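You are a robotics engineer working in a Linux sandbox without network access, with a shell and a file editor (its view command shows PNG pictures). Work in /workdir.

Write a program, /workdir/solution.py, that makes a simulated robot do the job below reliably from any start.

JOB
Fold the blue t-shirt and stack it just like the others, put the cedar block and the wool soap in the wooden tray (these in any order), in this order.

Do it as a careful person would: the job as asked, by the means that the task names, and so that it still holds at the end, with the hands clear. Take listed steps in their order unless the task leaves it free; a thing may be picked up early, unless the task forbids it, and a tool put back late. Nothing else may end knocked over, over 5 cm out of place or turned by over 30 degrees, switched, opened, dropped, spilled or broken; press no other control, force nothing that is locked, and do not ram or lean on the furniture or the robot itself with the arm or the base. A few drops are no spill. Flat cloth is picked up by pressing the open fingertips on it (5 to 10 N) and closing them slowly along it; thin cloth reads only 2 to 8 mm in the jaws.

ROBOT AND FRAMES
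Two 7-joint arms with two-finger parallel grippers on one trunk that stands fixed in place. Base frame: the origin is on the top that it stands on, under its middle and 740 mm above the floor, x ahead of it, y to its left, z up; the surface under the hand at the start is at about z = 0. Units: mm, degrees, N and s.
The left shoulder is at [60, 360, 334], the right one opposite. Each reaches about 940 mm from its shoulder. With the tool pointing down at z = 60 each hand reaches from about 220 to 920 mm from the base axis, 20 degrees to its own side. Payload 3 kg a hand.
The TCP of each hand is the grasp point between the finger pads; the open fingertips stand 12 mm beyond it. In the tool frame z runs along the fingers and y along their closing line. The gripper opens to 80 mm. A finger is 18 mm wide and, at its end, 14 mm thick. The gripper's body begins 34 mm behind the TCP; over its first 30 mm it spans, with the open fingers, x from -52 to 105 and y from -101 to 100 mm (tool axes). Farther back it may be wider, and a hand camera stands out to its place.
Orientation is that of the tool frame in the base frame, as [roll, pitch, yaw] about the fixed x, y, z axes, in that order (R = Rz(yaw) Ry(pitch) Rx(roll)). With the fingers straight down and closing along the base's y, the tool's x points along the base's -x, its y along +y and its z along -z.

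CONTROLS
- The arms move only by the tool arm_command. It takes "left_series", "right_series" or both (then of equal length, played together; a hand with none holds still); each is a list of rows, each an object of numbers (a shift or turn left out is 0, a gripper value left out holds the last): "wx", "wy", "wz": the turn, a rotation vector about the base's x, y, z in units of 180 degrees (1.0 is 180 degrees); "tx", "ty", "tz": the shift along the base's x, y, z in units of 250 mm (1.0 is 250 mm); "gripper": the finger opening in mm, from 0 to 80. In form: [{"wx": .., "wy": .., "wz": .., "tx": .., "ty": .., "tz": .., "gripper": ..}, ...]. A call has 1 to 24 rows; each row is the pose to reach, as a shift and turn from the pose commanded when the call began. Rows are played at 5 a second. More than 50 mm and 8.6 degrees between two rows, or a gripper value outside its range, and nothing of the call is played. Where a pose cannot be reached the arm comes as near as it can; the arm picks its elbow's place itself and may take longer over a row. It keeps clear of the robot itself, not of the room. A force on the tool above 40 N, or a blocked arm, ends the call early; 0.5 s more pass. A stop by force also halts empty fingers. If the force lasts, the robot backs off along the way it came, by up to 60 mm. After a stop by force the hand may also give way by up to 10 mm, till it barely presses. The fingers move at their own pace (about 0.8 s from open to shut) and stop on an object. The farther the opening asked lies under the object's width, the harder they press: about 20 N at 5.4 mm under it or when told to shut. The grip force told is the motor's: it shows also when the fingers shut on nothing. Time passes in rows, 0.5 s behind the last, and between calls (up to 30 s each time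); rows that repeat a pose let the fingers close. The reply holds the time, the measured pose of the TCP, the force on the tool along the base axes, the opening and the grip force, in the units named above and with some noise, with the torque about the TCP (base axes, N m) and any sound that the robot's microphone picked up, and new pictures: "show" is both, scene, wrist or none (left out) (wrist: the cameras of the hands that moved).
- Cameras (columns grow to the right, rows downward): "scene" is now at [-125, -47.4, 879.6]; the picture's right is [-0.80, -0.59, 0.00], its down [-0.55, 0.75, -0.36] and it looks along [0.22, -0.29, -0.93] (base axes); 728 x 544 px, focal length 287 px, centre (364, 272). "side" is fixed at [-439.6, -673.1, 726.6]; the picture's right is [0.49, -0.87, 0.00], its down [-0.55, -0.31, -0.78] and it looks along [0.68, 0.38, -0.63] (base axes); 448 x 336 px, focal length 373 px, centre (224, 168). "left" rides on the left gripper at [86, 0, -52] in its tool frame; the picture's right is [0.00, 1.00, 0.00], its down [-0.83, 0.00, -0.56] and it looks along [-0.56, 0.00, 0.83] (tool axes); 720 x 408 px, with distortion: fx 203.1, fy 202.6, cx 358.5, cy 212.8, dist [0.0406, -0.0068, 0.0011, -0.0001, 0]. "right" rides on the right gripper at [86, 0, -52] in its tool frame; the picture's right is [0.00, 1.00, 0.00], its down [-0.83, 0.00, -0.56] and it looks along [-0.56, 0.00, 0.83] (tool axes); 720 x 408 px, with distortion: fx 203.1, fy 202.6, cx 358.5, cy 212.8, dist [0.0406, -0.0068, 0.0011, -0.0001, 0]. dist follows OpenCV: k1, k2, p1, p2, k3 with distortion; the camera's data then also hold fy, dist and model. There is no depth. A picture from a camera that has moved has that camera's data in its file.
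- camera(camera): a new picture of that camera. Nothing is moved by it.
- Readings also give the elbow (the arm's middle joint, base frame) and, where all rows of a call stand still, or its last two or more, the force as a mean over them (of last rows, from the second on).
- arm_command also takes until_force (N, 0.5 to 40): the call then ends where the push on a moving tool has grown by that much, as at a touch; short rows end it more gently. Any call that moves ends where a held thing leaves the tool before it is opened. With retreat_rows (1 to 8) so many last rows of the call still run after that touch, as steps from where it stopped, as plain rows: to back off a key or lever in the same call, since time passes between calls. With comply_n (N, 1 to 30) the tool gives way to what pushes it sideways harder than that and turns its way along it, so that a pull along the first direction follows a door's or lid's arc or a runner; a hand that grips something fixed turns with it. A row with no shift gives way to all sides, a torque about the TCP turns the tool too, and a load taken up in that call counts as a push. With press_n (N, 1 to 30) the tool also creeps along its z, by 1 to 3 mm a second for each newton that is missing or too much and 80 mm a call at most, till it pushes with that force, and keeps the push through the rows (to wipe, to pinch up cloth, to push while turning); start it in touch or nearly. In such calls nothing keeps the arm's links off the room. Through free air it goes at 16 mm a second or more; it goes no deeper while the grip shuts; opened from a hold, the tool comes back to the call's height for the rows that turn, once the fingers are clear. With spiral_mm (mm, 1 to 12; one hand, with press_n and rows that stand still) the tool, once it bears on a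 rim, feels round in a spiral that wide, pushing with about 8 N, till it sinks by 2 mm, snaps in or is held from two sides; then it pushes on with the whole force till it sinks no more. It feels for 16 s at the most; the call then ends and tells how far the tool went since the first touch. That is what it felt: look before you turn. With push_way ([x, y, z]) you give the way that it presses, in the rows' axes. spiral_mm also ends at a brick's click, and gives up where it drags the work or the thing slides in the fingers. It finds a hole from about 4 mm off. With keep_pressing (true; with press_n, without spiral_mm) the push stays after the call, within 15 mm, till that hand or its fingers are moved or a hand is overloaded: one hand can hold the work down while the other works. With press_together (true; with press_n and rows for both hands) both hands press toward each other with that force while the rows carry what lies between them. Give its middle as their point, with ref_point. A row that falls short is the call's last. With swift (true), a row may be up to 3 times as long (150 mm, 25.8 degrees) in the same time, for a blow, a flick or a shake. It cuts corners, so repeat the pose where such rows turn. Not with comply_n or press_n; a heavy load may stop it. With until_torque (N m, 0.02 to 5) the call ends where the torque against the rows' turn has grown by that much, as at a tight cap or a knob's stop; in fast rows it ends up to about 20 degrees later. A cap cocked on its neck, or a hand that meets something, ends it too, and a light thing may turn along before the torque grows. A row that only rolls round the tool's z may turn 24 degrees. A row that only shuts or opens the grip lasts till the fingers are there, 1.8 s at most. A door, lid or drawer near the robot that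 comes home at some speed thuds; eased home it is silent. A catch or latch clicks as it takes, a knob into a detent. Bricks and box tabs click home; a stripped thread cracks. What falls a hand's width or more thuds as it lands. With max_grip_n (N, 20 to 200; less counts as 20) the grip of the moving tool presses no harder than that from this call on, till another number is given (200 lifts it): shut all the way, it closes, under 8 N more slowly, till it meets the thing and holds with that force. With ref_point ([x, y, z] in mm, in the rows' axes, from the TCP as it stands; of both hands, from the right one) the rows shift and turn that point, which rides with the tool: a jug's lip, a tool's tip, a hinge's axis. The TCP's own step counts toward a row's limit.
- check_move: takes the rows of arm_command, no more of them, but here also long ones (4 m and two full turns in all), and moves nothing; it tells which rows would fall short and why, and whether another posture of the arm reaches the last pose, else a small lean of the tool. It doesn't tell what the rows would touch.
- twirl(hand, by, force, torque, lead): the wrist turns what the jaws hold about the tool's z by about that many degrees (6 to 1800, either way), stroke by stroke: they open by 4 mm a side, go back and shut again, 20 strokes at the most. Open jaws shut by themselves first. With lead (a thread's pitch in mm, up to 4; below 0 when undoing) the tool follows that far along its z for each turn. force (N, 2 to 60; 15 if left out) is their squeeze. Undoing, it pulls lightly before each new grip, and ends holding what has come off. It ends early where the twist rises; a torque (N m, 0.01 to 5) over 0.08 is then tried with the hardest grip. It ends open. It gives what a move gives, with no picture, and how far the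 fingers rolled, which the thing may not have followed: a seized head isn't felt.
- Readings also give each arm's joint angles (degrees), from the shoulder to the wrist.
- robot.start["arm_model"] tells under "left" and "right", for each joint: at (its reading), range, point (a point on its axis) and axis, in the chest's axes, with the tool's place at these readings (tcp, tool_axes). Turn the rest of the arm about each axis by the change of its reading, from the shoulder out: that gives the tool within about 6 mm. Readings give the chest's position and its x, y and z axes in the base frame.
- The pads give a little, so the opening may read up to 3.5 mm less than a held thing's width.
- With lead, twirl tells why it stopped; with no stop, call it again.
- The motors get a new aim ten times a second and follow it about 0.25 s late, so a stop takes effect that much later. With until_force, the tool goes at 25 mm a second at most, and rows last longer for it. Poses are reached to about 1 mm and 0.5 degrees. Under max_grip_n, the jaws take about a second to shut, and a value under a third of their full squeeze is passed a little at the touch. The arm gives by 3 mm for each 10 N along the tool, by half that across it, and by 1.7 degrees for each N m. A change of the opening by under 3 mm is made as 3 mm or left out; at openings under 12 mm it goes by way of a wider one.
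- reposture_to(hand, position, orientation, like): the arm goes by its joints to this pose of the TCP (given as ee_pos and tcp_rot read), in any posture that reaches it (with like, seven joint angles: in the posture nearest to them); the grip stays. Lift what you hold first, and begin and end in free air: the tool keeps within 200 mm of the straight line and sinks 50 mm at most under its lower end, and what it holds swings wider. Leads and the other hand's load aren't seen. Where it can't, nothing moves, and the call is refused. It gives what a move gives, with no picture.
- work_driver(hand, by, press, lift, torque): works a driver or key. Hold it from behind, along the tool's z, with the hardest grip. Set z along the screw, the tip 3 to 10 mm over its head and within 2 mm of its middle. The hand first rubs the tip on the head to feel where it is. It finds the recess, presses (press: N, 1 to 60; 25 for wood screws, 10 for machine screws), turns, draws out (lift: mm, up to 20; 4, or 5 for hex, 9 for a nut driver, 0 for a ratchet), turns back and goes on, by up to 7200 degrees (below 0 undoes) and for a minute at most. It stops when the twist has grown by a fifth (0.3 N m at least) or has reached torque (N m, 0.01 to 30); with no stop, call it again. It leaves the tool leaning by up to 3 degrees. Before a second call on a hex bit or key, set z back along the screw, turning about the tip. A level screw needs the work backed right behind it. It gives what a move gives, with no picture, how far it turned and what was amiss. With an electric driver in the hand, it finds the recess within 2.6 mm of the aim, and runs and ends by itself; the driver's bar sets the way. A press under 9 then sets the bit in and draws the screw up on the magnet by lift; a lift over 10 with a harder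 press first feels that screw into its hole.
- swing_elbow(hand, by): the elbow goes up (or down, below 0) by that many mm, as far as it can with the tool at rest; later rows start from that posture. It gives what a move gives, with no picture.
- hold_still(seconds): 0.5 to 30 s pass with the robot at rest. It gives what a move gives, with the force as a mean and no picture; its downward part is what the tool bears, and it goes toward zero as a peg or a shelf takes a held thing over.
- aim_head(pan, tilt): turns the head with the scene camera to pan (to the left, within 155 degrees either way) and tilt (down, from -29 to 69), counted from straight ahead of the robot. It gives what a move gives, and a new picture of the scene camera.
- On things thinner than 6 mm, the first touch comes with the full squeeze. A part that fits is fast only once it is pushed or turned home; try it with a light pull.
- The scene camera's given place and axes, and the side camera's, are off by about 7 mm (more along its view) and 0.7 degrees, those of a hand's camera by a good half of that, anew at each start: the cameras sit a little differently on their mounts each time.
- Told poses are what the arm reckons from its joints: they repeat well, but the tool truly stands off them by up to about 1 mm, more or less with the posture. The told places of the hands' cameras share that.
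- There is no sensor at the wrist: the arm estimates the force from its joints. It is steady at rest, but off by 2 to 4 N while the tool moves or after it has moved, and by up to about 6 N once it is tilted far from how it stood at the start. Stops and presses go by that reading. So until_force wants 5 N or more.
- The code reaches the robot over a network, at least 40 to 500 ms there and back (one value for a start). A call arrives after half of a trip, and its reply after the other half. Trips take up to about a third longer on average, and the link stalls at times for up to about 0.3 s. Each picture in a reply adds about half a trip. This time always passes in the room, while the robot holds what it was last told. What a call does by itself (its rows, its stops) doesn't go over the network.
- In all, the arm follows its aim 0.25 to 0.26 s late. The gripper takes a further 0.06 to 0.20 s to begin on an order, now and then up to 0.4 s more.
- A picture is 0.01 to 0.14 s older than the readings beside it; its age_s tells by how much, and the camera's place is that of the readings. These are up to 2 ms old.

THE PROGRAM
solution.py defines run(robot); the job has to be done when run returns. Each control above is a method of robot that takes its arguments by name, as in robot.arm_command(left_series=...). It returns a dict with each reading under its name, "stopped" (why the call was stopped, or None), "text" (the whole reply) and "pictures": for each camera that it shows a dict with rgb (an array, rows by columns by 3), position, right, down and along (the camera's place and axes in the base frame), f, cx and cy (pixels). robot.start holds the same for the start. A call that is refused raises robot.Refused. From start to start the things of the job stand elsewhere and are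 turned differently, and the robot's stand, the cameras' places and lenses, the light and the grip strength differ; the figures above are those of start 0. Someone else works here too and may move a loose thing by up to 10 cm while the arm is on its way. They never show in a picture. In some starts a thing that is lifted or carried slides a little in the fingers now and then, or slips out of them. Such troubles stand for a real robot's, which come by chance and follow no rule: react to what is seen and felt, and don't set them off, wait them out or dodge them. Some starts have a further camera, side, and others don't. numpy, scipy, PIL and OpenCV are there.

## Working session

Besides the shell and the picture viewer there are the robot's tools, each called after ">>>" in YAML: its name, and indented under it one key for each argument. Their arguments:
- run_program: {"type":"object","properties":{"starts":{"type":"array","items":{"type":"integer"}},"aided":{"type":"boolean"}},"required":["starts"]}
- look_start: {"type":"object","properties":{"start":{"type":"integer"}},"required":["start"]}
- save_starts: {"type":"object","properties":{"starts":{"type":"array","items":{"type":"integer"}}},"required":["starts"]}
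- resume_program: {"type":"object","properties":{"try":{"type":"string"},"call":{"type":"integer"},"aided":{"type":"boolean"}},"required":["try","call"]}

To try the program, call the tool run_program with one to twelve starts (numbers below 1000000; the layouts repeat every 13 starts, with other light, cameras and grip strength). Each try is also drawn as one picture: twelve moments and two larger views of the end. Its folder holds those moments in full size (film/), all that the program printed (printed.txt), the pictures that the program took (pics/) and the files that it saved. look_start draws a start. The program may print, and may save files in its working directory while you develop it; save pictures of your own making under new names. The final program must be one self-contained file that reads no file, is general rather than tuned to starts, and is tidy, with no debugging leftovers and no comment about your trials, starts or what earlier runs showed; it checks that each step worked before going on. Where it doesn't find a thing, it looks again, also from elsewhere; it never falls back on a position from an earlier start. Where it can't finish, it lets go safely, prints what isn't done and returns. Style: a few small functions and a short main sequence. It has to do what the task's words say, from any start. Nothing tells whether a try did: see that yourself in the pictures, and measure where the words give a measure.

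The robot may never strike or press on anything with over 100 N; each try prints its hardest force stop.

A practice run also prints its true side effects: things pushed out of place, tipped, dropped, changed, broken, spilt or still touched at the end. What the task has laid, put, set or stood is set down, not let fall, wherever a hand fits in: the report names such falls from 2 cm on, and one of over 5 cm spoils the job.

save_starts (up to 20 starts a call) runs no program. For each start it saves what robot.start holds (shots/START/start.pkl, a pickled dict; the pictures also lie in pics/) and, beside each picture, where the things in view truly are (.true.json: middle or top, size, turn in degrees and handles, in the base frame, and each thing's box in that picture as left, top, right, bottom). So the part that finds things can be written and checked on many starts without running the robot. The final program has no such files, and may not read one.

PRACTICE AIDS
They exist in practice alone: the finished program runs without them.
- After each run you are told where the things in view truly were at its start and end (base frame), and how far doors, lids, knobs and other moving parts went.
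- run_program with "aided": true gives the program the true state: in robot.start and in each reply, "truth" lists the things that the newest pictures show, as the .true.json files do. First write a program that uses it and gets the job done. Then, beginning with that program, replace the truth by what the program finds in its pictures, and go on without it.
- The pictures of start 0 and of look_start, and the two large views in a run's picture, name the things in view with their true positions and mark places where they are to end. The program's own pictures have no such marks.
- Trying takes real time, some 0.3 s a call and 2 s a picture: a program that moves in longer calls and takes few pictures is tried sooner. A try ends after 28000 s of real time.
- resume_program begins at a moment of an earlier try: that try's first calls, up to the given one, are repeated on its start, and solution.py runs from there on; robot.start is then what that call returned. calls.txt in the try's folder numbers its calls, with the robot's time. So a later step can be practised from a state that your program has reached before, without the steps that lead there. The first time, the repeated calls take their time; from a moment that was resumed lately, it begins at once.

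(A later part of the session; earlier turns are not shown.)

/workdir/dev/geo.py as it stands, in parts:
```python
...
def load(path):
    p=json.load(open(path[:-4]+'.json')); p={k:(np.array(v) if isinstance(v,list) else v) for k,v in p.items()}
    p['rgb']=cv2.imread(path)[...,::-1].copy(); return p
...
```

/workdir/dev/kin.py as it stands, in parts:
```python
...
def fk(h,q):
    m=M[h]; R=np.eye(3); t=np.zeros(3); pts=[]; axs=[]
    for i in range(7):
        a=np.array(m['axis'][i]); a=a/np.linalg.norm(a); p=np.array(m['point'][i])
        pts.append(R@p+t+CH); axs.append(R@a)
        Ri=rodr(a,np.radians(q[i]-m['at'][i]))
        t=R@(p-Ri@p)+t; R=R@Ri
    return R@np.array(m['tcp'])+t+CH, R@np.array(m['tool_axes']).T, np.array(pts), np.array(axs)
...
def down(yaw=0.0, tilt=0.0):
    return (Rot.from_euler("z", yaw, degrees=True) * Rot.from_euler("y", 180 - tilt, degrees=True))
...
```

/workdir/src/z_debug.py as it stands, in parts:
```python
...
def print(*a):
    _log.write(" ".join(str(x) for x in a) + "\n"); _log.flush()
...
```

```bash
cd /workdir && cat src/x_all.py src/x_kin.py src/x_half.py src/z_debug.py dev/build.sh dev/ed.py dev/errs.sh dev/kin.py
```

```text
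TRACED = "pinch scoop drag_out trail spread fold_fit loosen draw_sleeve fold_side fold_in_half fold fold_well see_tray extent slide_tray move_tray draw_onto stack lift_off stack_in_tray things_in pick carry set_aside see_in_tray put_in_tray see_packet"
LIMIT = 1000

TRACED = ""
def run(robot):
    arms = Arms(robot)
    arms.park("right", "left")
    def rows(*stages, step=45):
        for s in stages:
            if not arms.move(together(s), step=step): print("FAILED")
    def trav(s):
        for hand, pose in s.items(): arms.travel(hand, *pose)
    for x, y, yaw in ((225, 40, -7), (225, -40, 7), (225, 40, 6), (225, -40, -6)):
      with contextlib.suppress(Trouble):
        print("== half", x, y, yaw)
        f = Frame((x, y), yaw)
        trav(abreast((x, y), 138, 135, yaw))
        rows(abreast((x, y), 138, 34, yaw))
        for h in HANDS:
            arms.move({h: [(arms.at(h) + [28, 0, 0],)]}); arms.move({h: [(arms.at(h) - [28, 0, 0],)]})
        pts = arc(np.array([22., 0, 34]), [400, 0, 46], 18)
        for k in range(0, 18, 9):
            st = [abreast(f.world(p[:2]), 138, p[2], yaw) for p in pts[k:k + 9]]
            if not arms.play({h: [(*s[h], None) for s in st] for h in HANDS}): print("FAILED")
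      arms.park("right", "left")
    for x, y, yaw in ((250, 12, 7), (250, -12, -7), (270, 12, -6), (270, -12, 6), (240, 0, 0)):
      with contextlib.suppress(Trouble):
        print("== draw", x, y, yaw)
        pile = Frame((x, y), 0)
        trav(abreast((450, y), 138, 138, yaw))
        rows(abreast((450, y), 138, 34, yaw))
        arms.go(together(abreast((460, y), 138, 75, yaw), *[abreast(pile.world((u, 0)), END_SPAN, PILE_TOP + z, pile.yaw, roll)
              for u, z, roll in ((120, 60, 0), (20, 60, -5), (-43, 45, -12), (-69, 26, -12))]), step=15)
        rows(abreast(pile.world((-99, 0)), END_SPAN, PILE_TOP + 26, 0, -12), abreast(pile.world((-99, 0)), END_SPAN, PILE_TOP + 60, 0, -12))
      arms.park("left", "right")

TRACED = "scoop fold_in_half see_packet"
RISE = 0.26
def run(robot):
    arms = Arms(robot)
    fold_in_half(arms, Layout(see_shirt(arms), (40, 360)))
    see_packet(arms)


# ---- development only
import pickle as _pickle, traceback as _tb, time as _time
_log = open("log.txt", "w")
_print = print
def print(*a):
    _log.write(" ".join(str(x) for x in a) + "\n"); _log.flush()
np.set_printoptions(precision=1, suppress=True, legacy="1.25", linewidth=200)
def _i(v): return np.round(v).astype(int).tolist()
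_LIMIT = globals().get("LIMIT", 1e9)
_S = dict(call=0, look=0, pts=[], depth=0)
def _fmt(v):
    if isinstance(v, (Arms, View)): return ""
    if isinstance(v, np.ndarray): return str(_i(v)) if v.size <= 6 else "arr"
    if isinstance(v, (float, np.floating)): return "%.3g" % v if abs(v) < 100 else "%.0f" % v
    if isinstance(v, (tuple, list)): return "(" + ",".join(_fmt(x) for x in v[:8]) + ")"
    if isinstance(v, dict): return "pic" if "rgb" in v else "{" + ",".join("%s:%s" % (k, _fmt(x)) for k, x in v.items()) + "}"
    if isinstance(v, Rotation): return "R"
    if hasattr(v, "__dict__") and not callable(v):
        return type(v).__name__ + "<" + " ".join("%s=%s" % (k, _fmt(x)) for k, x in v.__dict__.items() if _fmt(x) not in ("", "arr")) + ">"
    return getattr(v, "__name__", str(v))
class _Proxy:
    def __init__(s, robot): s._r = robot; s.start = robot.start; s.Refused = robot.Refused
    def __getattr__(s, name):
        f = getattr(s._r, name)
        def call(**kw):
            _S["call"] += 1
            try: r = f(**kw)
            except Exception as e:
                print("    #%d %s REFUSED %s" % (_S["call"], name, str(e)[:200])); raise
            if name == "camera":
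                t = r.get("truth")
                if isinstance(t, dict): t = t.get("things", t)
                _S["look"] += 1
                _pickle.dump(dict(pic=r["pictures"][kw["camera"]], truth=t, time=r.get("time"), notes=dict(pts=_S["pts"])), open("look%02d.pkl" % _S["look"], "wb"))
                _S["pts"] = []
                print("LOOK", _S["look"], "#%d" % _S["call"], [(_i(x["own_corners"]), _i(x["neck"]), x["top_z"]) for x in t or [] if "blue" in x["name"]])
            elif "left_ee_pos" in r:
                hands = [h for h in HANDS if h + "_series" in kw or kw.get("hand") == h]
                print("    #%d %.0f" % (_S["call"], r["time"]), "" if name == "arm_command" else name, "STOP(%s)" % r["stopped"][:110] if r.get("stopped") else "",
                      *["%s %s w%.1f f%s" % (h[0], _i(r[h + "_ee_pos"]), r[h + "_grip_width"], _i(r[h + "_ft_force"])) + (" ODD %s" % _i(r[h + "_joint angles"]) if abs(r[h + "_joint angles"][2]) > 70 else " q%s" % _i(r[h + "_joint angles"])).replace(", ", ",") for h in hands])
                if r["time"] > _LIMIT: raise SystemError("time cap")
            return r
        return call
_play = Arms.play
def _dplay(self, paths, **options):
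    ok = _play(self, paths, **options)
    if not ok and not ("until_force" in options and self.reading["stopped"]):
        print("    SHORT want", [_i(p[-1][0]) for p in paths.values()], [_i(self.reading[h + "_joint angles"]) for h in paths])
    return ok
Arms.play = _dplay
def _trace(f):
    def g(*a, **k):
        if f.__name__ in ("pinch", "scoop"): _S["pts"] += [np.array(v[0][:2]) for v in a[1].values()]
        print(">", f.__name__, *[_fmt(x) for x in a], _fmt(k) if k else "")
        t = _time.process_time()
        try: r = f(*a, **k)
        except Trouble as e:
            print("< TROUBLE", f.__name__, e); raise
        if r is not None: print("<", f.__name__, _fmt(r))
        return r
    g.__name__ = f.__name__
    return g
for _n in TRACED.split():
    if _n in globals(): globals()[_n] = _trace(globals()[_n])
_run = run
def run(robot):
    try: _run(_Proxy(robot))
    except Exception: print(_tb.format_exc())
_li = Layout.__init__
def _dli(self, *a, **k):
    _li(self, *a, **k)
    print("  layout", _fmt(self.frame), "len %.0f" % self.length, "widths", _i(self.widths[::3]), "print", self.shirt.print_area, "sleeves", _i(self.sleeve(1)), _i(self.sleeve(-1)))
Layout.__init__ = _dli
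#!/bin/bash
cd /workdir && cat src/[a-w]_*.py src/$1.py src/z_debug.py > solution.py && python3 -m py_compile solution.py
def sub(f,a,b):
    s=open(f).read(); assert s.count(a)==1,(f,a,s.count(a)); open(f,'w').write(s.replace(a,b))
def cut(f,a,b,new=''):
    s=open(f).read(); i=s.index(a); j=s.index(b,i) if b else len(s); open(f,'w').write(s[:i]+new+s[j:])
A,B,C,D,E,F=['/workdir/src/'+n+'.py' for n in 'a_core b_unfold c_fold d_tray e_things f_main'.split()]
#!/bin/bash
for d in /workdir/runs/$1*; do echo == ${d##*start}; grep -B${2:-1} -E "TROUBLE|STOP|SHORT|Error|REFUSED" $d/log.txt | grep -v "^--" | grep -v "changed by as much" | grep -v "^> pull_taut" | cut -c1-230; done
import pickle, numpy as np
from scipy.spatial.transform import Rotation as Rot
S=pickle.load(open('/workdir/shots/0/start.pkl','rb'))
M=S['arm_model']; CH=np.array([0,0,334.])
def rodr(a,t):
    K=np.array([[0,-a[2],a[1]],[a[2],0,-a[0]],[-a[1],a[0],0]])
    return np.eye(3)+np.sin(t)*K+(1-np.cos(t))*K@K
def fk(h,q):
    m=M[h]; R=np.eye(3); t=np.zeros(3); pts=[]; axs=[]
    for i in range(7):
        a=np.array(m['axis'][i]); a=a/np.linalg.norm(a); p=np.array(m['point'][i])
        pts.append(R@p+t+CH); axs.append(R@a)
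        Ri=rodr(a,np.radians(q[i]-m['at'][i]))
        t=R@(p-Ri@p)+t; R=R@Ri
    return R@np.array(m['tcp'])+t+CH, R@np.array(m['tool_axes']).T, np.array(pts), np.array(axs)
def ik(h,p,R,q0,iters=100,ns=0.02):
    rng=np.array(M[h]['range']); q=np.array(q0,float); Rm=R.as_matrix(); mid=rng.mean(1); half=(rng[:,1]-rng[:,0])/2
    for k in range(iters):
        P,Rc,pts,axs=fk(h,q)
        e=np.r_[(p-P)/300,Rot.from_matrix(Rm@Rc.T).as_rotvec()]
        J=np.vstack([np.cross(axs,P-pts).T/300,axs.T])
        w=np.ones(7)
        for _ in range(3):
            Jw=J*w
            Ji=Jw.T@np.linalg.inv(Jw@Jw.T+1e-4*np.eye(6))
            g=-((q-mid)/half)**5*ns*5; g[2]-=ns*np.radians(q[2])
            if k>iters-15: g*=0
            dq=np.degrees(Ji@e+(np.eye(7)-Ji@Jw)@(g*w))
            blk=((q>=rng[:,1]-1e-6)&(dq>0))|((q<=rng[:,0]+1e-6)&(dq<0))
            if not (blk&(w>0)).any(): break
            w[blk]=0
        dq*=min(1,10/max(1e-9,np.abs(dq).max()))
        q=np.clip(q+dq,rng[:,0],rng[:,1])
        if np.abs(dq).max()<0.01: break
    P,Rc,pts,axs=fk(h,q)
    return q,np.linalg.norm(p-P),np.degrees(Rot.from_matrix(Rm@Rc.T).magnitude()),pts
def down(yaw=0.0, tilt=0.0):
    return (Rot.from_euler("z", yaw, degrees=True) * Rot.from_euler("y", 180 - tilt, degrees=True))
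HOME={'left':[16.6,-36.2,-17.6,148.8,-11.3,66.6,6.8],'right':[-27.6,-44.1,-0.9,152.9,-0.7,71.3,-28.1]}
def follow(h,ways,q=None,verbose=True):
    q=np.array(HOME[h] if q is None else q,float)
    P,Rc,_,_=fk(h,q); R0=Rot.from_matrix(Rc)
    for p,R in ways:
        p=np.array(p,float); rv=(R*R0.inv()).as_rotvec()
        n=int(max(1,np.linalg.norm(p-P)/40,np.degrees(np.linalg.norm(rv))/10)); worst=0
        for i in range(1,n+1):
            q,e,a,pts=ik(h,P+(p-P)*i/n,Rot.from_rotvec(rv*i/n)*R0,q,iters=30); worst=max(worst,e)
        if verbose: print(h,p,'err %.1f %.1f worst %.1f'%(e,a,worst),np.round(q).astype(int),'elbow',np.round(pts[3]),'wrist',np.round(pts[4]))
        P,R0=p,R
    return q
```

```bash
cd /workdir && ls runs | tail -20 && dev/errs.sh 032 4 | cut -c1-260 | head -150
```

```text
024_start65
024_start66
024_start67
024_start68
024_start69
025_start61
026_start61
027_start61
028_start61
029_start61
030_start61
031_start61
032_start70
032_start71
032_start72
032_start73
032_start74
032_start75
032_start76
032_start77
== 70
    #102 222   l [330, 222, 49] w42.4 f[0, -1, -1] q[-12,10,26,168,-47,6,62] r [600, 164, 48] w42.0 f[2, 0, 0] q[47,58,-4,70,5,51,39]
    #103 224   l [330, 222, 15] w42.4 f[-1, -3, 4] q[5,19,5,161,-73,2,86] r [600, 165, 16] w42.1 f[0, 0, 4] q[47,62,-4,68,5,50,39]
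    #104 225   l [331, 202, 15] w2.5 f[0, 1, 3] q[6,20,8,160,-69,3,85] r [601, 145, 17] w5.2 f[0, 2, 4] q[46,59,-4,74,5,47,38]
    #105 228   l [336, 65, 107] w2.5 f[0, -2, 0] q[-18,8,60,155,-19,22,62] r [603, 82, 52] w4.8 f[1, -1, -1] q[43,48,-5,89,5,43,34]
    SHORT want [[340, -21, 24], [604, 58, 24]] [[-18, 8, 60, 155, -19, 22, 62], [43, 48, -5, 89, 5, 43, 34]]
< TROUBLE fold_side a fold was cut short
< TROUBLE fold a fold was cut short
  layout Frame<centre=[594, 103] yaw=7.16 axes=[[1, 0], [0, 1]]> len 416 widths [310, 315, 315, 317, 315, 315] print 0.0 sleeves [-269, 168] [-297, -250]
> fold_side  Shirt<centre=[394, 68] printed=[] print_area=0> Layout<shirt=Shirt<centre=[394, 68] printed=[] print_area=0> frame=Frame<centre=[594, 103] yaw=7.16 axes=[[1, 0], [0, 1]]> length=416> left 
> scoop  {left:([330, 207],R,[0, 1]),right:([555, 233],R,[0, 1])} 
    #187 403 reposture_to  l [327, 229, 134] w80.0 f[0, 0, 0] q[-6,-22,42,173,33,27,12]
    #188 reposture_to REFUSED it found no way there; nothing moved
< TROUBLE scoop it found no way there; nothing moved
< TROUBLE fold_side it found no way there; nothing moved
< TROUBLE fold it found no way there; nothing moved
    #266 575   l [367, 246, 49] w41.9 f[0, -1, -1] q[-9,10,20,165,-35,6,42] r [619, 166, 49] w41.7 f[1, -1, -1] q[42,62,1,63,-1,55,47]
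    #267 576   l [367, 246, 15] w41.7 f[1, 1, 2] q[8,19,0,161,-50,0,56] r [619, 166, 17] w41.9 f[1, -1, 4] q[43,66,1,60,-1,54,47]
    #268 578   l [365, 224, 14] w2.2 f[1, 0, 3] q[10,19,3,160,-48,1,58] r [618, 147, 17] w2.9 f[2, 1, 4] q[42,62,1,68,-1,50,46]
    #269 581   l [355, 45, 88] w2.2 f[0, 0, -1] q[3,14,40,149,-24,22,61] r [613, 69, 44] w2.7 f[1, 0, -1] q[37,49,1,89,-1,42,42]
    SHORT want [[353, 8, 24], [613, 60, 24]] [[3, 14, 40, 149, -24, 22, 61], [37, 49, 1, 89, -1, 42, 42]]
< TROUBLE fold_side a fold was cut short
< TROUBLE fold a fold was cut short
    #336 726   l [331, 228, 18] w6.2 f[2, 2, 12] ODD [-67,-44,119,160,96,38,-36] r [574, 206, 16] w5.5 f[0, 1, 3] q[48,65,0,62,0,52,46]
    #337 729   l [334, 102, 25] w3.5 f[1, -3, 2] ODD [-59,-45,120,149,84,38,-12] r [575, 132, 26] w2.9 f[0, -1, 2] q[44,53,0,84,0,43,42]
    #338 731   l [334, 72, 58] w25.5 f[0, -1, -1] ODD [-53,-42,113,148,75,40,-3] r [576, 102, 58] w25.0 f[1, 0, -1] q[42,46,0,92,0,42,40]
    #339 732   l [333, 72, 73] w25.5 f[1, -2, 0] ODD [-49,-42,108,149,73,42,-2] r [575, 102, 98] w25.0 f[1, 1, -1] q[42,42,0,93,0,45,40]
    SHORT want [[575, 102, 160], [334, 72, 160]] [[42, 42, 0, 93, 0, 45, 40], [-49, -42, 108, 149, 73, 42, -2]]
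    #361 778 reposture_to  l [510, 0, 420] w79.7 f[-1, -2, -1] q[26,16,10,83,10,99,36]
LOOK 28 #362 [([[583, 94, 44], [588, 73, 11], [305, 109, 30], [346, 117, 27]], [192, 80, 3], 55.0)]
    #363 780 reposture_to  l [429, 480, 301] w79.7 f[3, -1, -2] q[-17,-26,-1,150,0,56,-18]
  layout Frame<centre=[602, 71] yaw=0.317 axes=[[1, 0], [0, 1]]> len 413 widths [130, 148, 162, 164, 156, 152, 168, 166, 168, 170, 168] print 0.0 sleeves [-387, 89] [-388, -75]
< TROUBLE fold the sides are not folded in evenly
    #395 853   l [399, 35, 48] w45.6 f[3, 2, -1] q[22,23,18,141,-22,19,0] r [535, -196, 50] w46.5 f[1, -1, -1] q[10,24,8,136,-8,20,-96]
    #396 855   l [400, 36, 15] w45.6 f[2, 0, 0] q[26,28,14,139,-26,15,4] r [535, -197, 15] w46.5 f[0, 0, 1] q[11,30,6,134,-10,16,-94]
    #397 857   l [400, 36, 14] w3.5 f[0, -1, 2] q[26,28,13,139,-27,14,4] r [535, -197, 15] w3.5 f[2, 0, 2] q[11,30,6,134,-10,16,-94]
    #398 860   l [401, 128, 381] w3.5 f[2, -2, 0] q[15,-27,17,137,8,69,-63] r [401, -127, 380] w3.4 f[1, -1, -2] q[13,-27,18,138,9,68,-64]
    #410 886   l [327, 160, 49] w45.5 f[1, -1, -1] q[22,10,9,165,-20,5,-16] r [470, -188, 48] w46.4 f[2, 0, -1] q[15,19,6,146,-9,15,-83]
    #411 888   l [327, 160, 14] w45.5 f[-2, -1, 1] q[33,19,-3,163,-26,-2,-11] r [471, -189, 17] w46.1 f[-1, 0, 8] q[16,25,4,145,-11,10,-81]
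    #412 893   l [328, 160, 15] w4.0 f[2, -2, 2] q[32,19,-2,163,-27,-2,-11] r [472, -188, 18] w7.0 f[3, -1, 9] q[17,25,4,145,-11,10,-81]
    #413 896   l [400, 182, 379] w3.9 f[2, -1, -2] q[14,-32,12,142,6,70,-68] r [400, -181, 380] w6.2 f[1, 1, -1] q[13,-32,13,142,7,69,-68]
    #425 923   l [368, 62, 49] w45.6 f[2, 0, -1] q[22,19,18,149,-22,15,2] r [559, -242, 49] w46.4 f[2, 0, -3] q[5,26,7,134,-9,21,-103]
    #426 925   l [368, 62, 15] w45.6 f[2, 0, -1] q[27,25,11,147,-28,10,7] r [559, -243, 17] w46.1 f[1, 0, 8] q[6,30,6,132,-10,17,-102]
    #427 930   l [368, 62, 14] w3.5 f[3, -1, 2] q[28,25,11,147,-28,10,7] r [560, -242, 18] w7.5 f[3, 1, 6] q[6,30,6,132,-10,17,-102]
    #428 933   l [399, 172, 380] w3.5 f[2, -1, 0] q[14,-31,13,141,7,70,-67] r [399, -172, 380] w4.3 f[2, 0, 0] q[9,-32,17,141,10,70,-70]
  File "solution.py", line 84, in call
    return getattr(self.robot, control)(**arguments)
           ~~~~~~~~~~~~~~~~~~~~~~~~~~~~^^^^^^^^^^^^^
  File "solution.py", line 952, in call
    if r["time"] > _LIMIT: raise SystemError("time cap")
                           ^^^^^^^^^^^^^^^^^^^^^^^^^^^^^
SystemError: time cap
== 71
    #91 205   l [334, 245, 49] w41.7 f[-2, -1, 0] q[-17,10,26,168,-50,5,60] r [589, 178, 48] w42.0 f[0, -2, 1] q[47,59,-3,69,3,52,43]
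    #92 207   l [334, 244, 15] w41.7 f[1, 1, 5] q[0,20,6,160,-80,2,86] r [590, 179, 16] w42.0 f[-2, -1, 4] q[47,63,-3,67,3,50,43]
    #93 208   l [335, 224, 15] w2.4 f[-1, 3, 4] q[1,20,8,160,-76,3,87] r [590, 159, 15] w2.5 f[0, 0, 4] q[47,60,-4,73,5,47,40]
    #94 212   l [338, 86, 108] w2.4 f[1, 0, 0] q[-27,6,68,158,-15,21,57] r [592, 102, 49] w2.5 f[-2, 0, 2] q[45,49,-5,87,5,44,36]
    SHORT want [[341, -1, 24], [593, 79, 24]] [[-27, 6, 68, 158, -15, 21, 57], [45, 49, -5, 87, 5, 44, 36]]
< TROUBLE fold_side a fold was cut short
< TROUBLE fold a fold was cut short
    #237 501   r [366, -442, 20] w55.4 f[-1, 0, 1] q[-1,15,-9,163,17,10,-12]
< pick -7.68
> carry  ((590,-700)) R 0 
    #238 505   r [589, -700, 50] w55.4 f[-1, 0, 1] q[-19,41,-14,102,8,44,-36]
< pick -10
> carry  ([468, -625],[368, -728],[73, -728]) R 6 
    #317 689   r [270, -728, 51] w49.6 f[-1, 0, 0] q[-34,20,-24,144,28,29,8]
    #318 691   r [73, -728, 51] w49.6 f[-1, 0, 2] q[-48,16,-34,154,24,25,-15]
== 72
< pick -10
> carry  ([466, -629],[366, -732],[71, -732]) R 6 
    #244 574   r [267, -732, 51] w49.3 f[3, 1, 2] q[-34,20,-24,144,27,30,7]
    #245 577   r [70, -732, 51] w49.3 f[2, 0, 1] q[-49,16,-34,153,24,26,-16]
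< pick -10
> carry  ([466, -629],[366, -732],[159, -732]) R 6 
    #271 634   r [273, -732, 51] w55.4 f[3, 0, 2] q[-35,20,-23,143,27,30,8]
    #272 636   r [159, -732, 51] w55.4 f[3, 0, 0] q[-43,16,-28,150,25,27,-4]
== 73
    #125 280 reposture_to  l [510, -1, 420] w80.0 f[0, 1, -1] q[24,16,11,84,10,99,36]
LOOK 11 #126 [([[644, 16, 16], [631, -34, 6], [324, 56, 30], [332, -35, 18]], [224, 6, 2], 36.0)]
    #127 283 reposture_to  l [430, 480, 300] w80.0 f[0, 1, 1] q[-17,-26,-1,150,0,56,-18]
  layout Frame<centre=[645, -4] yaw=-1.77 axes=[[1, 0], [0, 1]]> len 427 widths [166, 168, 166, 162, 160, 156, 166, 170, 168, 170, 170] print 0.0 sleeves [-393, 80] [-398, -84]
< TROUBLE fold the sides are not folded in evenly
    #155 353   l [397, 120, 50] w46.0 f[-1, 0, 0] q[21,16,11,152,-17,12,-38] r [424, -291, 49] w45.5 f[0, 2, -1] q[11,12,0,160,0,8,-83]
    #156 354   l [398, 120, 17] w45.8 f[-3, 1, 8] q[26,23,5,150,-21,7,-35] r [424, -292, 15] w45.4 f[0, 2, 2] q[11,20,0,158,-1,2,-83]
    #157 357   l [398, 120, 17] w4.7 f[-2, 1, 8] q[25,23,6,150,-21,7,-35] r [425, -291, 15] w5.0 f[2, 3, 2] q[11,20,0,158,-1,2,-82]
    #158 359   l [399, 199, 380] w4.6 f[-1, 0, -1] q[14,-33,10,143,6,70,-70] r [400, -198, 380] w4.9 f[3, 1, -2] q[17,-33,7,143,4,70,-68]
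    #225 511   l [340, 214, 49] w41.9 f[-1, 1, 1] q[-13,11,28,166,-48,7,63] r [585, 161, 48] w42.2 f[3, 0, -3] q[48,56,-4,75,5,49,41]
    #226 512   l [340, 214, 15] w41.8 f[-1, 3, 10] q[2,20,9,159,-71,3,83] r [586, 162, 16] w42.2 f[0, 2, 4] q[48,60,-4,73,5,47,41]
    #227 514   l [342, 195, 15] w3.4 f[-1, 4, 8] q[3,20,12,158,-67,4,83] r [586, 142, 16] w3.0 f[5, 3, 4] q[47,57,-4,78,5,45,39]
    #228 517   l [344, 97, 96] w3.4 f[-1, 0, -1] q[-15,7,54,158,-18,19,57] r [587, 97, 48] w3.0 f[1, 3, -1] q[45,48,-5,90,5,43,36]
    SHORT want [[346, 0, 24], [587, 68, 24]] [[-15, 7, 54, 158, -18, 19, 57], [45, 48, -5, 90, 5, 43, 36]]
< TROUBLE fold_side a fold was cut short
< TROUBLE fold a fold was cut short
    #373 828 reposture_to  r [299, -460, 260] w75.7 f[2, 2, 0] q[-19,-41,0,165,-5,69,-17]
LOOK 32 #374 [([[624, 25, 10], [622, -38, 12], [533, 17, 10], [564, -42, 11]], [653, -19, 2], 39.0)]
> things_in pic [300, -460] 
< things_in {cedar block:Frame<centre=[236, -425] yaw=105 axes=[[0, 1], [-1, 0]]>,wool soap:Frame<centre=[358, -446] yaw=85 axes=[[0, 1], [-1, 0]]>}
    #375 reposture_to REFUSED it found no way there; nothing moved
< TROUBLE pick it found no way there; nothing moved
< TROUBLE set_aside it found no way there; nothing moved
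== 74
< pick -10
> carry  ([457, -626],[357, -729],[62, -729]) R 6 
    #245 623   r [259, -729, 51] w49.0 f[0, -3, 0] q[-34,19,-25,144,27,29,6]
    #246 626   r [62, -728, 51] w49.0 f[0, -1, 0] q[-50,16,-35,153,23,25,-16]
    #270 680   r [589, -696, 20] w79.9 f[0, -2, 0] q[-26,44,-6,100,-1,44,-30]
    #271 682   r [589, -696, 20] w55.1 f[-1, -2, 0] q[-26,44,-6,100,-1,44,-30]
< pick -10
> carry  ([458, -626],[358, -729],[151, -729]) R 6 
    #272 685  STOP(stopped in row 10 (right hand): the held thing left the tool; the commanded pose is now the measured one) r [502, -650, 51] w0.0 f[-1, -2, 0] q[-21,29,-12,124,17,37,12]
    SHORT want [[151, -729, 51]] [[-21, 29, -12, 124, 17, 37, 12]]
    #290 723   r [532, -661, 20] w55.1 f[-1, -3, 1] q[-22,37,-11,115,13,39,-2]
< pick -10
> carry  ([458, -626],[358, -729],[152, -729]) R 6 
    #291 728   r [151, -729, 50] w55.1 f[-1, -1, -1] q[-42,16,-30,151,26,26,-6]
== 75
    #103 237   l [340, 244, 48] w42.0 f[0, -2, 2] q[-11,9,21,168,-44,5,55] r [614, 174, 48] w42.0 f[-1, 2, 2] q[47,63,-4,62,5,55,41]
    #104 238   l [340, 244, 14] w42.0 f[1, 0, 3] q[6,19,0,161,-72,0,79] r [614, 175, 14] w42.0 f[-1, 1, 2] q[46,67,-4,59,5,54,41]
    #105 240   l [340, 224, 14] w2.2 f[0, 3, 6] q[8,20,3,160,-69,1,79] r [614, 155, 14] w2.5 f[0, 4, 2] q[46,64,-4,66,5,50,40]
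    #106 243   l [343, 63, 104] w2.2 f[2, 0, 0] q[-14,10,56,154,-22,22,63] r [614, 97, 49] w2.5 f[0, 3, 1] q[43,52,-4,83,5,46,36]
    SHORT want [[344, -4, 24], [615, 74, 24]] [[-14, 10, 56, 154, -22, 22, 63], [43, 52, -4, 83, 5, 46, 36]]
< TROUBLE fold_side a fold was cut short
< TROUBLE fold a fold was cut short
    #128 290   l [417, 298, 49] w45.8 f[1, 0, 2] q[11,12,-1,161,1,7,-90] r [351, -108, 48] w45.5 f[0, 2, 1] q[24,14,12,157,-18,10,-26]
    #129 291   l [417, 298, 15] w45.8 f[3, 0, 6] q[10,20,0,159,1,1,-90] r [352, -108, 15] w45.5 f[-1, 1, 5] q[30,21,5,154,-24,5,-22]
    #130 294   l [418, 298, 15] w6.5 f[0, -1, 5] q[10,20,0,159,1,1,-90] r [352, -108, 15] w6.0 f[-1, 1, 6] q[31,21,5,154,-24,4,-22]
    #131 296   l [400, 198, 380] w6.2 f[2, 0, -1] q[17,-33,7,143,4,70,-68] r [400, -199, 380] w5.8 f[-1, 1, 0] q[15,-33,9,143,5,70,-69]
    #155 354   l [436, 306, 48] w46.0 f[2, -1, 2] q[6,13,2,158,-2,8,-67] r [540, -118, 49] w46.0 f[0, 2, 0] q[14,28,12,128,-14,24,-68]
    #156 356   l [436, 307, 15] w46.0 f[0, 0, 5] q[7,21,1,156,-2,2,-66] r [540, -117, 15] w46.0 f[-2, 0, 4] q[15,34,10,127,-15,21,-66]
    #157 361   l [436, 307, 15] w8.0 f[4, 0, 3] q[7,21,1,157,-2,2,-66] r [540, -117, 15] w6.0 f[-1, 2, 3] q[15,34,10,127,-15,21,-67]
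    #158 365   l [400, 210, 380] w5.0 f[2, 1, -1] q[15,-34,8,144,4,70,-70] r [401, -212, 380] w6.0 f[-1, 2, -1] q[9,-34,13,144,8,70,-74]
    #170 392   l [390, 19, 49] w45.5 f[0, 0, 1] q[23,23,19,140,-24,19,9] r [560, -226, 49] w46.0 f[1, 2, 0] q[7,26,7,132,-9,22,-104]
    #171 394   l [390, 19, 15] w45.5 f[1, 0, 3] q[27,29,14,138,-29,16,12] r [561, -226, 15] w45.8 f[-2, 1, 3] q[8,31,6,131,-10,18,-102]
    #172 399   l [391, 19, 15] w4.2 f[2, 0, 2] q[26,29,15,138,-28,15,12] r [562, -226, 16] w7.5 f[0, 4, 5] q[8,31,6,131,-10,18,-102]
    #173 402   l [400, 142, 381] w4.2 f[3, -1, 0] q[14,-29,16,139,9,69,-65] r [400, -142, 379] w6.5 f[-1, 2, -1] q[12,-29,19,139,9,69,-66]
    #214 491   l [372, 229, 48] w42.0 f[0, -1, 0] q[-4,11,19,164,-31,6,46] r [604, 160, 49] w41.5 f[0, 2, 0] q[46,58,-4,70,4,52,40]
    #215 493   l [372, 229, 14] w42.0 f[1, -1, 5] q[10,20,2,160,-42,0,56] r [604, 160, 15] w41.5 f[0, 2, 3] q[46,62,-4,68,4,50,40]
    #216 494   l [373, 209, 14] w2.8 f[1, 4, 5] q[13,20,3,159,-41,1,58] r [604, 140, 16] w2.5 f[0, 3, 2] q[46,59,-4,74,4,46,39]
    #217 496   l [373, 125, 102] w2.8 f[2, -1, -3] q[-4,4,39,158,-8,19,43] r [604, 110, 48] w2.5 f[-1, 3, 0] q[45,52,-6,83,6,45,36]
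    SHORT want [[376, -12, 24], [605, 63, 24]] [[-4, 4, 39, 158, -8, 19, 43], [45, 52, -6, 83, 6, 45, 36]]
< TROUBLE fold_side a fold was cut short
< TROUBLE fold a fold was cut short
    #254 583   l [388, 20, 49] w46.2 f[1, 1, 2] q[23,23,19,140,-23,19,6] r [549, -228, 49] w45.8 f[0, 0, 0] q[8,25,6,135,-8,21,-102]
    #255 584   l [388, 20, 15] w46.2 f[0, -2, 3] q[27,29,15,138,-27,16,9] r [549, -228, 15] w45.8 f[0, 0, 3] q[8,30,5,133,-9,17,-101]
    #256 587   l [388, 19, 15] w4.0 f[1, -1, 3] q[27,29,14,139,-28,15,9] r [549, -227, 15] w3.8 f[0, 1, 2] q[8,30,5,133,-9,17,-101]
    #257 590   l [400, 140, 381] w4.0 f[0, -1, -2] q[14,-28,16,138,8,69,-64] r [401, -140, 380] w3.8 f[-1, 1, 0] q[12,-28,18,139,9,69,-65]
    #284 651   l [370, 182, 49] w46.0 f[0, -2, 2] q[21,11,6,162,-13,7,-52] r [364, -183, 48] w46.0 f[0, 1, 2] q[20,11,7,163,-12,7,-50]
    #285 652   l [371, 182, 14] w46.0 f[0, 0, 4] q[26,20,0,159,-17,1,-48] r [365, -183, 15] w46.0 f[-1, 2, 7] q[26,19,0,160,-16,0,-47]
    #286 658   l [371, 182, 15] w4.2 f[1, 0, 5] q[26,20,0,160,-17,0,-48] r [365, -183, 15] w6.8 f[-1, 2, 6] q[26,19,0,160,-16,0,-47]
```

```bash
cd /workdir && for d in runs/024_start6[4-9]; do echo == $d; grep -A12 "^> fold_side" $d/log.txt | grep -E "^    #|TROUBLE|SHORT" | cut -c1-200 | head -22; done | head -120; python3 -c "
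import pickle
M=pickle.load(open('shots/0/start.pkl','rb'))['arm_model']
for h in ('left','right'): print(M[h])"
```

```text
== runs/024_start64
    #89 202   l [336, 237, 144] w42.0 f[1, 1, 2]
    #90 206   r [590, 177, 144] w41.5 f[0, -2, -1]
    #91 208   l [336, 236, 48] w42.0 f[1, 1, 1] r [590, 176, 49] w41.5 f[0, -1, 0]
    #92 210   l [336, 237, 15] w41.9 f[0, 2, 6] r [590, 177, 17] w41.7 f[-1, -1, 6]
    #93 212   l [338, 216, 14] w2.9 f[-1, 2, 8] r [591, 157, 17] w2.9 f[0, 2, 5]
    #94 216   l [348, -9, 24] w3.0 f[1, 1, 2] r [595, 75, 25] w2.9 f[-1, 0, 4]
    #95 218   l [349, -38, 58] w25.1 f[0, 0, 0] r [596, 45, 58] w24.9 f[-1, -1, 0]
    #96 219   l [349, -38, 130] w25.1 f[0, 1, 1] r [596, 45, 160] w24.9 f[-1, -1, -1]
    SHORT want [[595, 45, 160], [349, -38, 160]] [[15, 35, 25, 98, -19, 51, 46], [14, 14, 38, 138, -17, 32, 68]]
    #97 222 reposture_to  r [430, -480, 300] w24.9 f[0, -1, 1]
    #98 225 reposture_to  l [429, 480, 300] w25.1 f[1, 1, 0]
    #103 235   r [326, -201, 144] w41.9 f[1, -2, 0]
    #104 238   l [604, -125, 142] w41.5 f[0, 0, 0]
    #105 240   l [604, -126, 48] w41.5 f[0, 0, 1] r [327, -200, 49] w41.9 f[1, 0, 2]
    #106 241   l [604, -125, 16] w41.5 f[-1, 0, 5] r [327, -200, 16] w41.9 f[0, -2, 10]
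    #107 243   l [603, -105, 16] w0.0 f[0, -1, 4] r [326, -180, 16] w1.9 f[0, -3, 8]
    #108 244   l [603, -121, 47] w49.4 f[0, 1, 0]
    #109 245   l [603, -121, 47] w49.4 f[0, 1, 0]
    #110 246   l [604, -122, 15] w49.5 f[0, 1, 6]
    #111 248   l [603, -98, 16] w3.3 f[0, -2, 7]
    #112 252   l [600, -43, 24] w3.1 f[0, 0, 2] r [317, 8, 24] w1.9 f[-2, -2, 3]
    #113 254   l [598, -13, 58] w25.2 f[1, 0, 0] r [316, 38, 58] w23.8 f[0, -2, 0]
== runs/024_start65
    #89 205   l [346, 238, 143] w41.4 f[1, 3, 0]
    #90 209   r [627, 157, 144] w41.4 f[0, 0, 0]
    #91 210   l [346, 238, 48] w41.4 f[-2, 0, 1] r [627, 157, 49] w41.4 f[0, 0, 0]
    #92 212   l [346, 238, 15] w41.4 f[0, 2, 4] r [627, 156, 15] w41.4 f[-1, 1, 5]
    #93 214   l [346, 217, 15] w2.7 f[-2, 4, 4] r [627, 137, 16] w2.7 f[1, 4, 4]
    #94 217   l [340, -12, 24] w2.7 f[0, 0, 1] r [624, 54, 24] w2.7 f[1, 2, 2]
    #95 219   l [338, -41, 58] w24.3 f[2, 2, -3] r [623, 24, 57] w24.7 f[0, 0, -1]
    #96 221   l [338, -42, 160] w24.3 f[0, 0, -1] r [623, 24, 160] w24.7 f[1, 0, 1]
    #97 224 reposture_to  r [430, -480, 300] w24.7 f[2, 1, -1]
    #98 226 reposture_to  l [430, 481, 300] w24.3 f[4, -1, 0]
    #99 228   l [430, 481, 300] w79.4 f[3, -1, 0]
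    #103 236   r [364, -193, 143] w41.4 f[0, 0, 1]
    #104 240   l [617, -150, 144] w41.4 f[-1, 2, 1]
    #105 242   l [618, -151, 48] w41.4 f[-1, 3, -1] r [364, -192, 48] w41.4 f[0, 0, 1]
    #106 243   l [618, -151, 15] w41.4 f[1, 0, 1] r [364, -192, 15] w41.4 f[-1, 0, 10]
    #107 245   l [618, -130, 15] w2.3 f[-1, 0, -1] r [365, -172, 15] w2.7 f[0, -3, 8]
    #108 249   l [620, -58, 24] w2.3 f[-1, 2, 2] r [370, -1, 24] w2.7 f[0, 0, 1]
    #109 251   l [621, -28, 58] w24.3 f[-1, -1, 0] r [370, 28, 58] w24.7 f[1, 1, -1]
    #110 252   l [622, -28, 160] w24.3 f[1, 0, -2] r [371, 28, 160] w24.7 f[1, 0, -1]
    #111 255 reposture_to  l [430, 481, 300] w24.3 f[-1, 1, -1]
    #112 258 reposture_to  r [430, -480, 300] w24.7 f[0, 1, 1]
    #113 259   l [430, 481, 300] w80.2 f[0, 0, -1]
== runs/024_start66
    #100 226   l [325, 218, 144] w41.9 f[1, 0, -1]
    #101 230   r [605, 178, 145] w41.6 f[-1, 0, -1]
    #102 232   l [325, 219, 49] w41.9 f[1, 0, 0] r [603, 179, 49] w41.6 f[1, -2, -2]
    #103 234   l [326, 219, 15] w41.9 f[0, 1, 2] r [604, 179, 15] w41.6 f[0, -1, 2]
    #104 236   l [328, 198, 15] w1.9 f[2, 1, 2] r [606, 159, 15] w2.6 f[-1, 1, 2]
    #105 239   l [350, -22, 24] w1.9 f[2, -1, 0] r [615, 75, 24] w2.6 f[0, 0, -1]
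    #106 241   l [353, -52, 58] w23.7 f[0, 0, 0] r [617, 45, 58] w24.3 f[1, -1, 0]
    #107 243   l [353, -51, 160] w23.7 f[1, 0, -1] r [617, 45, 160] w24.3 f[0, -1, 0]
    #108 246 reposture_to  r [431, -479, 299] w24.3 f[0, -2, 0]
    #109 249 reposture_to  l [430, 480, 300] w23.7 f[2, -1, -1]
    #110 251   l [430, 480, 300] w79.7 f[2, -2, -1]
    #114 259   r [365, -242, 144] w42.2 f[-2, -2, 0]
    #115 262   l [635, -124, 144] w41.6 f[1, -2, 0]
    #116 264   l [636, -124, 49] w41.6 f[1, 0, 0] r [364, -243, 49] w42.2 f[0, -1, -1]
    #117 266   l [635, -124, 15] w41.6 f[1, -1, 2] r [365, -243, 16] w42.2 f[-1, -1, 4]
    #118 268   l [633, -104, 15] w2.2 f[-1, 0, 3] r [362, -222, 15] w2.2 f[1, -3, 5]
    #119 271   l [626, -39, 24] w2.2 f[1, 0, -1] r [337, 21, 24] w2.2 f[0, 0, 0]
    #120 273   l [623, -9, 58] w24.3 f[1, 0, -1] r [334, 50, 58] w24.3 f[1, -2, -2]
    #121 276   l [623, -10, 160] w24.3 f[1, -1, -1] r [334, 51, 160] w24.3 f[1, 0, -2]
    #122 278 reposture_to  l [430, 480, 300] w24.3 f[1, -1, 0]
    #123 281 reposture_to  r [430, -480, 300] w24.3 f[2, -1, -1]
    #124 282   l [430, 480, 300] w80.0 f[2, -1, 0]
== runs/024_start67
    #100 224   l [330, 228, 144] w42.0 f[-1, 1, 1]
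    #101 229   r [602, 162, 144] w42.2 f[-1, -1, -1]
    #102 231   l [331, 228, 48] w42.0 f[-1, -1, 0] r [600, 163, 49] w42.2 f[-2, -1, 0]
    #103 232   l [330, 228, 14] w41.8 f[-4, 1, 7] r [600, 163, 15] w42.0 f[0, -1, 0]
    #104 234   l [332, 208, 15] w2.4 f[0, 1, 5] r [601, 142, 15] w2.6 f[1, 1, 2]
    #105 238   l [344, -34, 24] w2.4 f[-2, 1, 1] r [606, 60, 24] w2.6 f[-1, -1, 2]
    #106 240   l [346, -64, 58] w24.4 f[-2, 0, 0] r [606, 30, 58] w24.6 f[-1, -2, -1]
    #107 242   l [346, -64, 160] w24.4 f[-3, 1, 0] r [607, 30, 159] w24.6 f[0, -2, -1]
    #108 245 reposture_to  r [430, -480, 300] w24.6 f[0, -2, 1]
    #109 248 reposture_to  l [429, 480, 300] w24.4 f[-2, 0, 1]
    #110 249   l [430, 480, 300] w79.6 f[-2, 0, 1]
    #114 257   r [353, -250, 143] w41.6 f[-1, -2, -2]
    #115 261   l [616, -146, 143] w41.6 f[-1, -1, 0]
    #116 262   l [616, -147, 48] w41.6 f[-1, 0, 0] r [354, -250, 48] w41.6 f[0, -2, 0]
    #117 263   l [617, -147, 15] w41.6 f[-1, 0, 4] r [354, -250, 15] w41.6 f[0, -5, 4]
    #118 265   l [616, -127, 15] w2.2 f[-1, -1, 4] r [353, -229, 15] w1.8 f[-1, -3, 3]
    #119 269   l [611, -51, 24] w2.2 f[0, 1, 2] r [339, 26, 24] w1.8 f[-1, -2, -1]
    #120 270   l [610, -20, 58] w24.4 f[-1, -1, 1] r [338, 56, 58] w23.2 f[-1, -1, -2]
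    #121 272   l [609, -20, 159] w24.4 f[0, 1, 1] r [337, 56, 160] w23.2 f[0, -1, -1]
    #122 274 reposture_to  l [430, 480, 300] w24.4 f[-2, 1, 2]
    #123 277 reposture_to  r [430, -481, 300] w23.2 f[-1, -3, -1]
    #124 278   l [430, 480, 300] w80.0 f[-2, 0, 1]
== runs/024_start68
    #100 247   l [336, 234, 143] w41.8 f[-1, 0, -1]
    #101 251   r [619, 137, 143] w41.8 f[0, -2, 2]
    #102 253   l [337, 233, 49] w41.8 f[0, -3, -2] r [619, 137, 49] w41.8 f[-2, -1, 2]
    #103 254   l [338, 234, 15] w41.8 f[2, 1, 3] r [619, 138, 15] w41.8 f[-1, 0, 5]
    #104 256   l [336, 213, 15] w2.3 f[1, 0, 1] r [617, 117, 15] w2.3 f[0, -1, 5]
    #105 260   l [315, -6, 24] w2.3 f[1, -2, -1] r [609, 37, 24] w2.3 f[-1, -1, 1]
    #106 262   l [311, -36, 58] w24.4 f[0, -1, -1] r [606, 7, 58] w24.4 f[-1, 0, 2]
    #107 264   l [311, -34, 159] w24.4 f[0, -1, -3] r [606, 7, 159] w24.4 f[-1, -1, -1]
    #108 267 reposture_to  r [430, -480, 300] w24.4 f[-2, -3, 0]
    #109 270 reposture_to  l [430, 481, 300] w24.4 f[2, -2, -2]
    #110 271   l [430, 480, 300] w80.0 f[2, -2, -2]
    #114 280   r [308, -225, 143] w42.3 f[0, 0, 0]
    #115 284   l [588, -171, 144] w42.0 f[2, 0, -1]
    #116 286   l [589, -171, 49] w42.0 f[0, -2, -1] r [308, -225, 48] w42.3 f[-1, -2, 1] ODD [-55, -37, 109, 166, 89, 35, -24]
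    #117 288   l [589, -171, 15] w42.0 f[0, -2, 4] r [308, -224, 15] w42.3 f[-2, 1, 9] ODD [-63, -42, 120, 162, 99, 37, -31]
    #118 290   l [591, -151, 15] w2.6 f[-1, -2, 3] r [310, -205, 15] w6.4 f[-2, -3, 10] ODD [-62, -42, 120, 160, 96, 36, -27]
    #119 294   l [599, -74, 24] w2.6 f[2, -2, -3] r [332, 34, 24] w3.5 f[-2, -2, 4] ODD [-60, -51, 123, 132, 75, 43, 12]
    #120 296   l [601, -43, 58] w24.6 f[0, 0, -3] r [335, 64, 57] w25.5 f[-1, -2, 2] ODD [-59, -47, 120, 130, 66, 44, 19]
    #121 298   l [601, -43, 160] w24.6 f[2, 0, -1] r [335, 64, 160] w25.5 f[-1, -2, 2] ODD [-46, -39, 103, 132, 52, 51, 27]
    #122 300 reposture_to  l [430, 480, 300] w24.6 f[1, -1, -3]
    #123 304 reposture_to  r [430, -480, 300] w25.5 f[0, 0, 0]
    #124 306   l [430, 480, 300] w80.0 f[1, 0, -3]
== runs/024_start69
    #89 218   l [361, 242, 143] w42.0 f[1, 1, -1]
    #90 222   r [639, 149, 144] w41.6 f[-3, 2, 0]
    #91 224   l [362, 241, 48] w42.0 f[-1, 1, 0] r [641, 149, 50] w41.6 f[-4, 2, 2]
    #92 225   l [361, 241, 14] w42.0 f[0, 1, 5] r [640, 148, 15] w41.6 f[-1, 0, 2]
{'at': [35.44, 20.3, 4.84, 98.17, -1.88, 61.63, 40.93], 'range': [[-164.0, 164.0], [-99.0, 99.0], [-164.0, 164.0], [6.0, 174.0], [-164.0, 164.0], [-33.0, 179.0], [-209.0, 119.0]], 'point': [[60.0, 360.0, 0.0], [60.0, 360.0, 0.0], [149.3, 296.4, 296.4], [208.1, 246.0, 267.9], [494.9, 1.3, 157.8], [494.9, 1.3, 157.8], [561.4, -56.3, 50.7]], 'axis': [[0.0, 0.0, -1.0], [0.5798, 0.8147, 0.0], [-0.2827, 0.2012, -0.9379], [0.6423, 0.7659, -0.0293], [-0.665, 0.5759, 0.4756], [0.6544, 0.7561, -0.0004], [0.0007, 0.0, 1.0]], 'slides': [False, False, False, False, False, False, False], 'tcp': [561.3, -56.3, -49.3], 'tool_axes': [[-1.0, -0.0008, 0.0007], [-0.0008, 1.0, 0.0], [-0.0007, 0.0, -1.0]]}
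{'at': [-27.55, -44.06, -0.95, 152.86, -0.72, 71.28, -28.11], 'range': [[-164.0, 164.0], [-99.0, 99.0], [-164.0, 164.0], [6.0, 174.0], [-164.0, 164.0], [-33.0, 179.0], [-209.0, 119.0]], 'point': [[60.0, -360.0, 0.0], [60.0, -360.0, 0.0], [-134.8, -258.4, 227.1], [-82.9, -287.0, 284.5], [261.0, -471.1, 238.8], [261.0, -471.1, 238.8], [338.6, -512.3, 131.6]], 'axis': [[0.0, 0.0, 1.0], [0.4626, 0.8866, 0.0], [-0.6165, 0.3217, 0.7186], [0.473, 0.881, 0.0115], [0.8357, -0.4445, -0.3224], [0.4695, 0.883, -0.0004], [-0.0015, 0.0003, -1.0]], 'slides': [False, False, False, False, False, False, False], 'tcp': [338.4, -512.3, 31.6], 'tool_axes': [[-1.0, -0.0019, 0.0015], [-0.0019, 1.0, 0.0003], [-0.0015, 0.0003, -1.0]]}
```

```bash
cd /workdir && cat > dev/k4.py <<'E'
import sys; sys.path.insert(0,'/workdir/dev')
from kin import *
from scipy.optimize import least_squares
def solve(h,p,R,s,q0):
    def f(x):
        q=np.r_[x[:2],s,x[2:]]
        P,Rc,_,_=fk(h,q)
        return np.r_[(P-p)/5,np.degrees(Rot.from_matrix(R.as_matrix()@Rc.T).as_rotvec())]
    r=least_squares(f,np.r_[q0[:2],q0[3:]]); x=r.x
    return np.r_[x[:2],s,x[2:]],r.cost
for z in (135,300):
  for r in (280,330,400,500,600,700,760):
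    out=[]
    for s in (0,20,35):
        b=40; p=np.array([60+r*np.cos(np.radians(b)),-360+r*np.sin(np.radians(b)),z])
        q2=np.interp(r,(300,750),(-20,52)); q4=np.interp(r,(300,500,750),(172,135,70))
        q,c=solve('right',p,down(0),s,[b-s,q2,s,q4,-s*.5,180-q2-q4,b])
        out.append(str(np.round(q-[b,0,0,0,0,0,b]).astype(int).tolist())+('!' if c>1 else ''))
    print(z,r,*out)
E
python3 dev/k4.py
```

```text
135 280 [0, -22, 0, 178, 0, 24, 0] [-14, -23, 20, 177, 18, 25, -11] [-24, -24, 35, 176, 31, 28, -20]
135 330 [0, -13, 0, 169, 0, 24, 0] [-17, -13, 20, 169, 11, 24, -7] [-30, -15, 35, 168, 20, 25, -14]
135 400 [0, -2, 0, 156, 0, 26, 0] [-20, -2, 20, 156, 2, 26, -1] [-34, -2, 35, 156, 3, 26, -2]
135 500 [0, 11, 0, 138, 0, 31, 0] [-21, 12, 20, 137, -8, 31, 6] [-36, 14, 35, 137, -15, 32, 11]
135 600 [0, 24, 0, 116, 0, 39, 0] [-20, 26, 20, 116, -13, 40, 9] [-34, 30, 35, 115, -25, 42, 16]
135 700 [0, 39, 0, 90, 0, 50, 0] [-16, 41, 20, 90, -17, 51, 9] [-28, 46, 35, 89, -30, 55, 17]
135 760 [0, 52, 0, 69, 0, 60, 0] [-13, 54, 20, 68, -18, 61, 8] [-22, 58, 35, 67, -33, 64, 14]
300 280 [0, -50, 0, 166, 0, 64, 0] [-20, -53, 20, 165, 17, 67, -15] [-37, -60, 35, 164, 31, 73, -27]
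300 330 [0, -38, 0, 159, 0, 59, 0] [-20, -40, 20, 159, 15, 61, -12] [-36, -46, 35, 158, 27, 65, -23]
300 400 [0, -24, 0, 148, 0, 55, 0] [-21, -25, 20, 148, 10, 56, -8] [-36, -29, 35, 148, 19, 58, -15]
300 500 [0, -6, 0, 131, 0, 55, 0] [-20, -6, 20, 131, 3, 55, -2] [-36, -7, 35, 131, 5, 56, -4]
300 600 [0, 11, 0, 110, 0, 60, 0] [-19, 11, 20, 110, -4, 60, 3] [-33, 13, 35, 110, -8, 60, 6]
300 700 [0, 29, 0, 83, 0, 68, 0] [-15, 30, 20, 83, -11, 69, 6] [-26, 33, 35, 82, -20, 71, 11]
300 760 [0, 44, 0, 57, 0, 78, 0] [-11, 46, 20, 57, -14, 79, 6] [-19, 49, 35, 57, -26, 81, 10]
```

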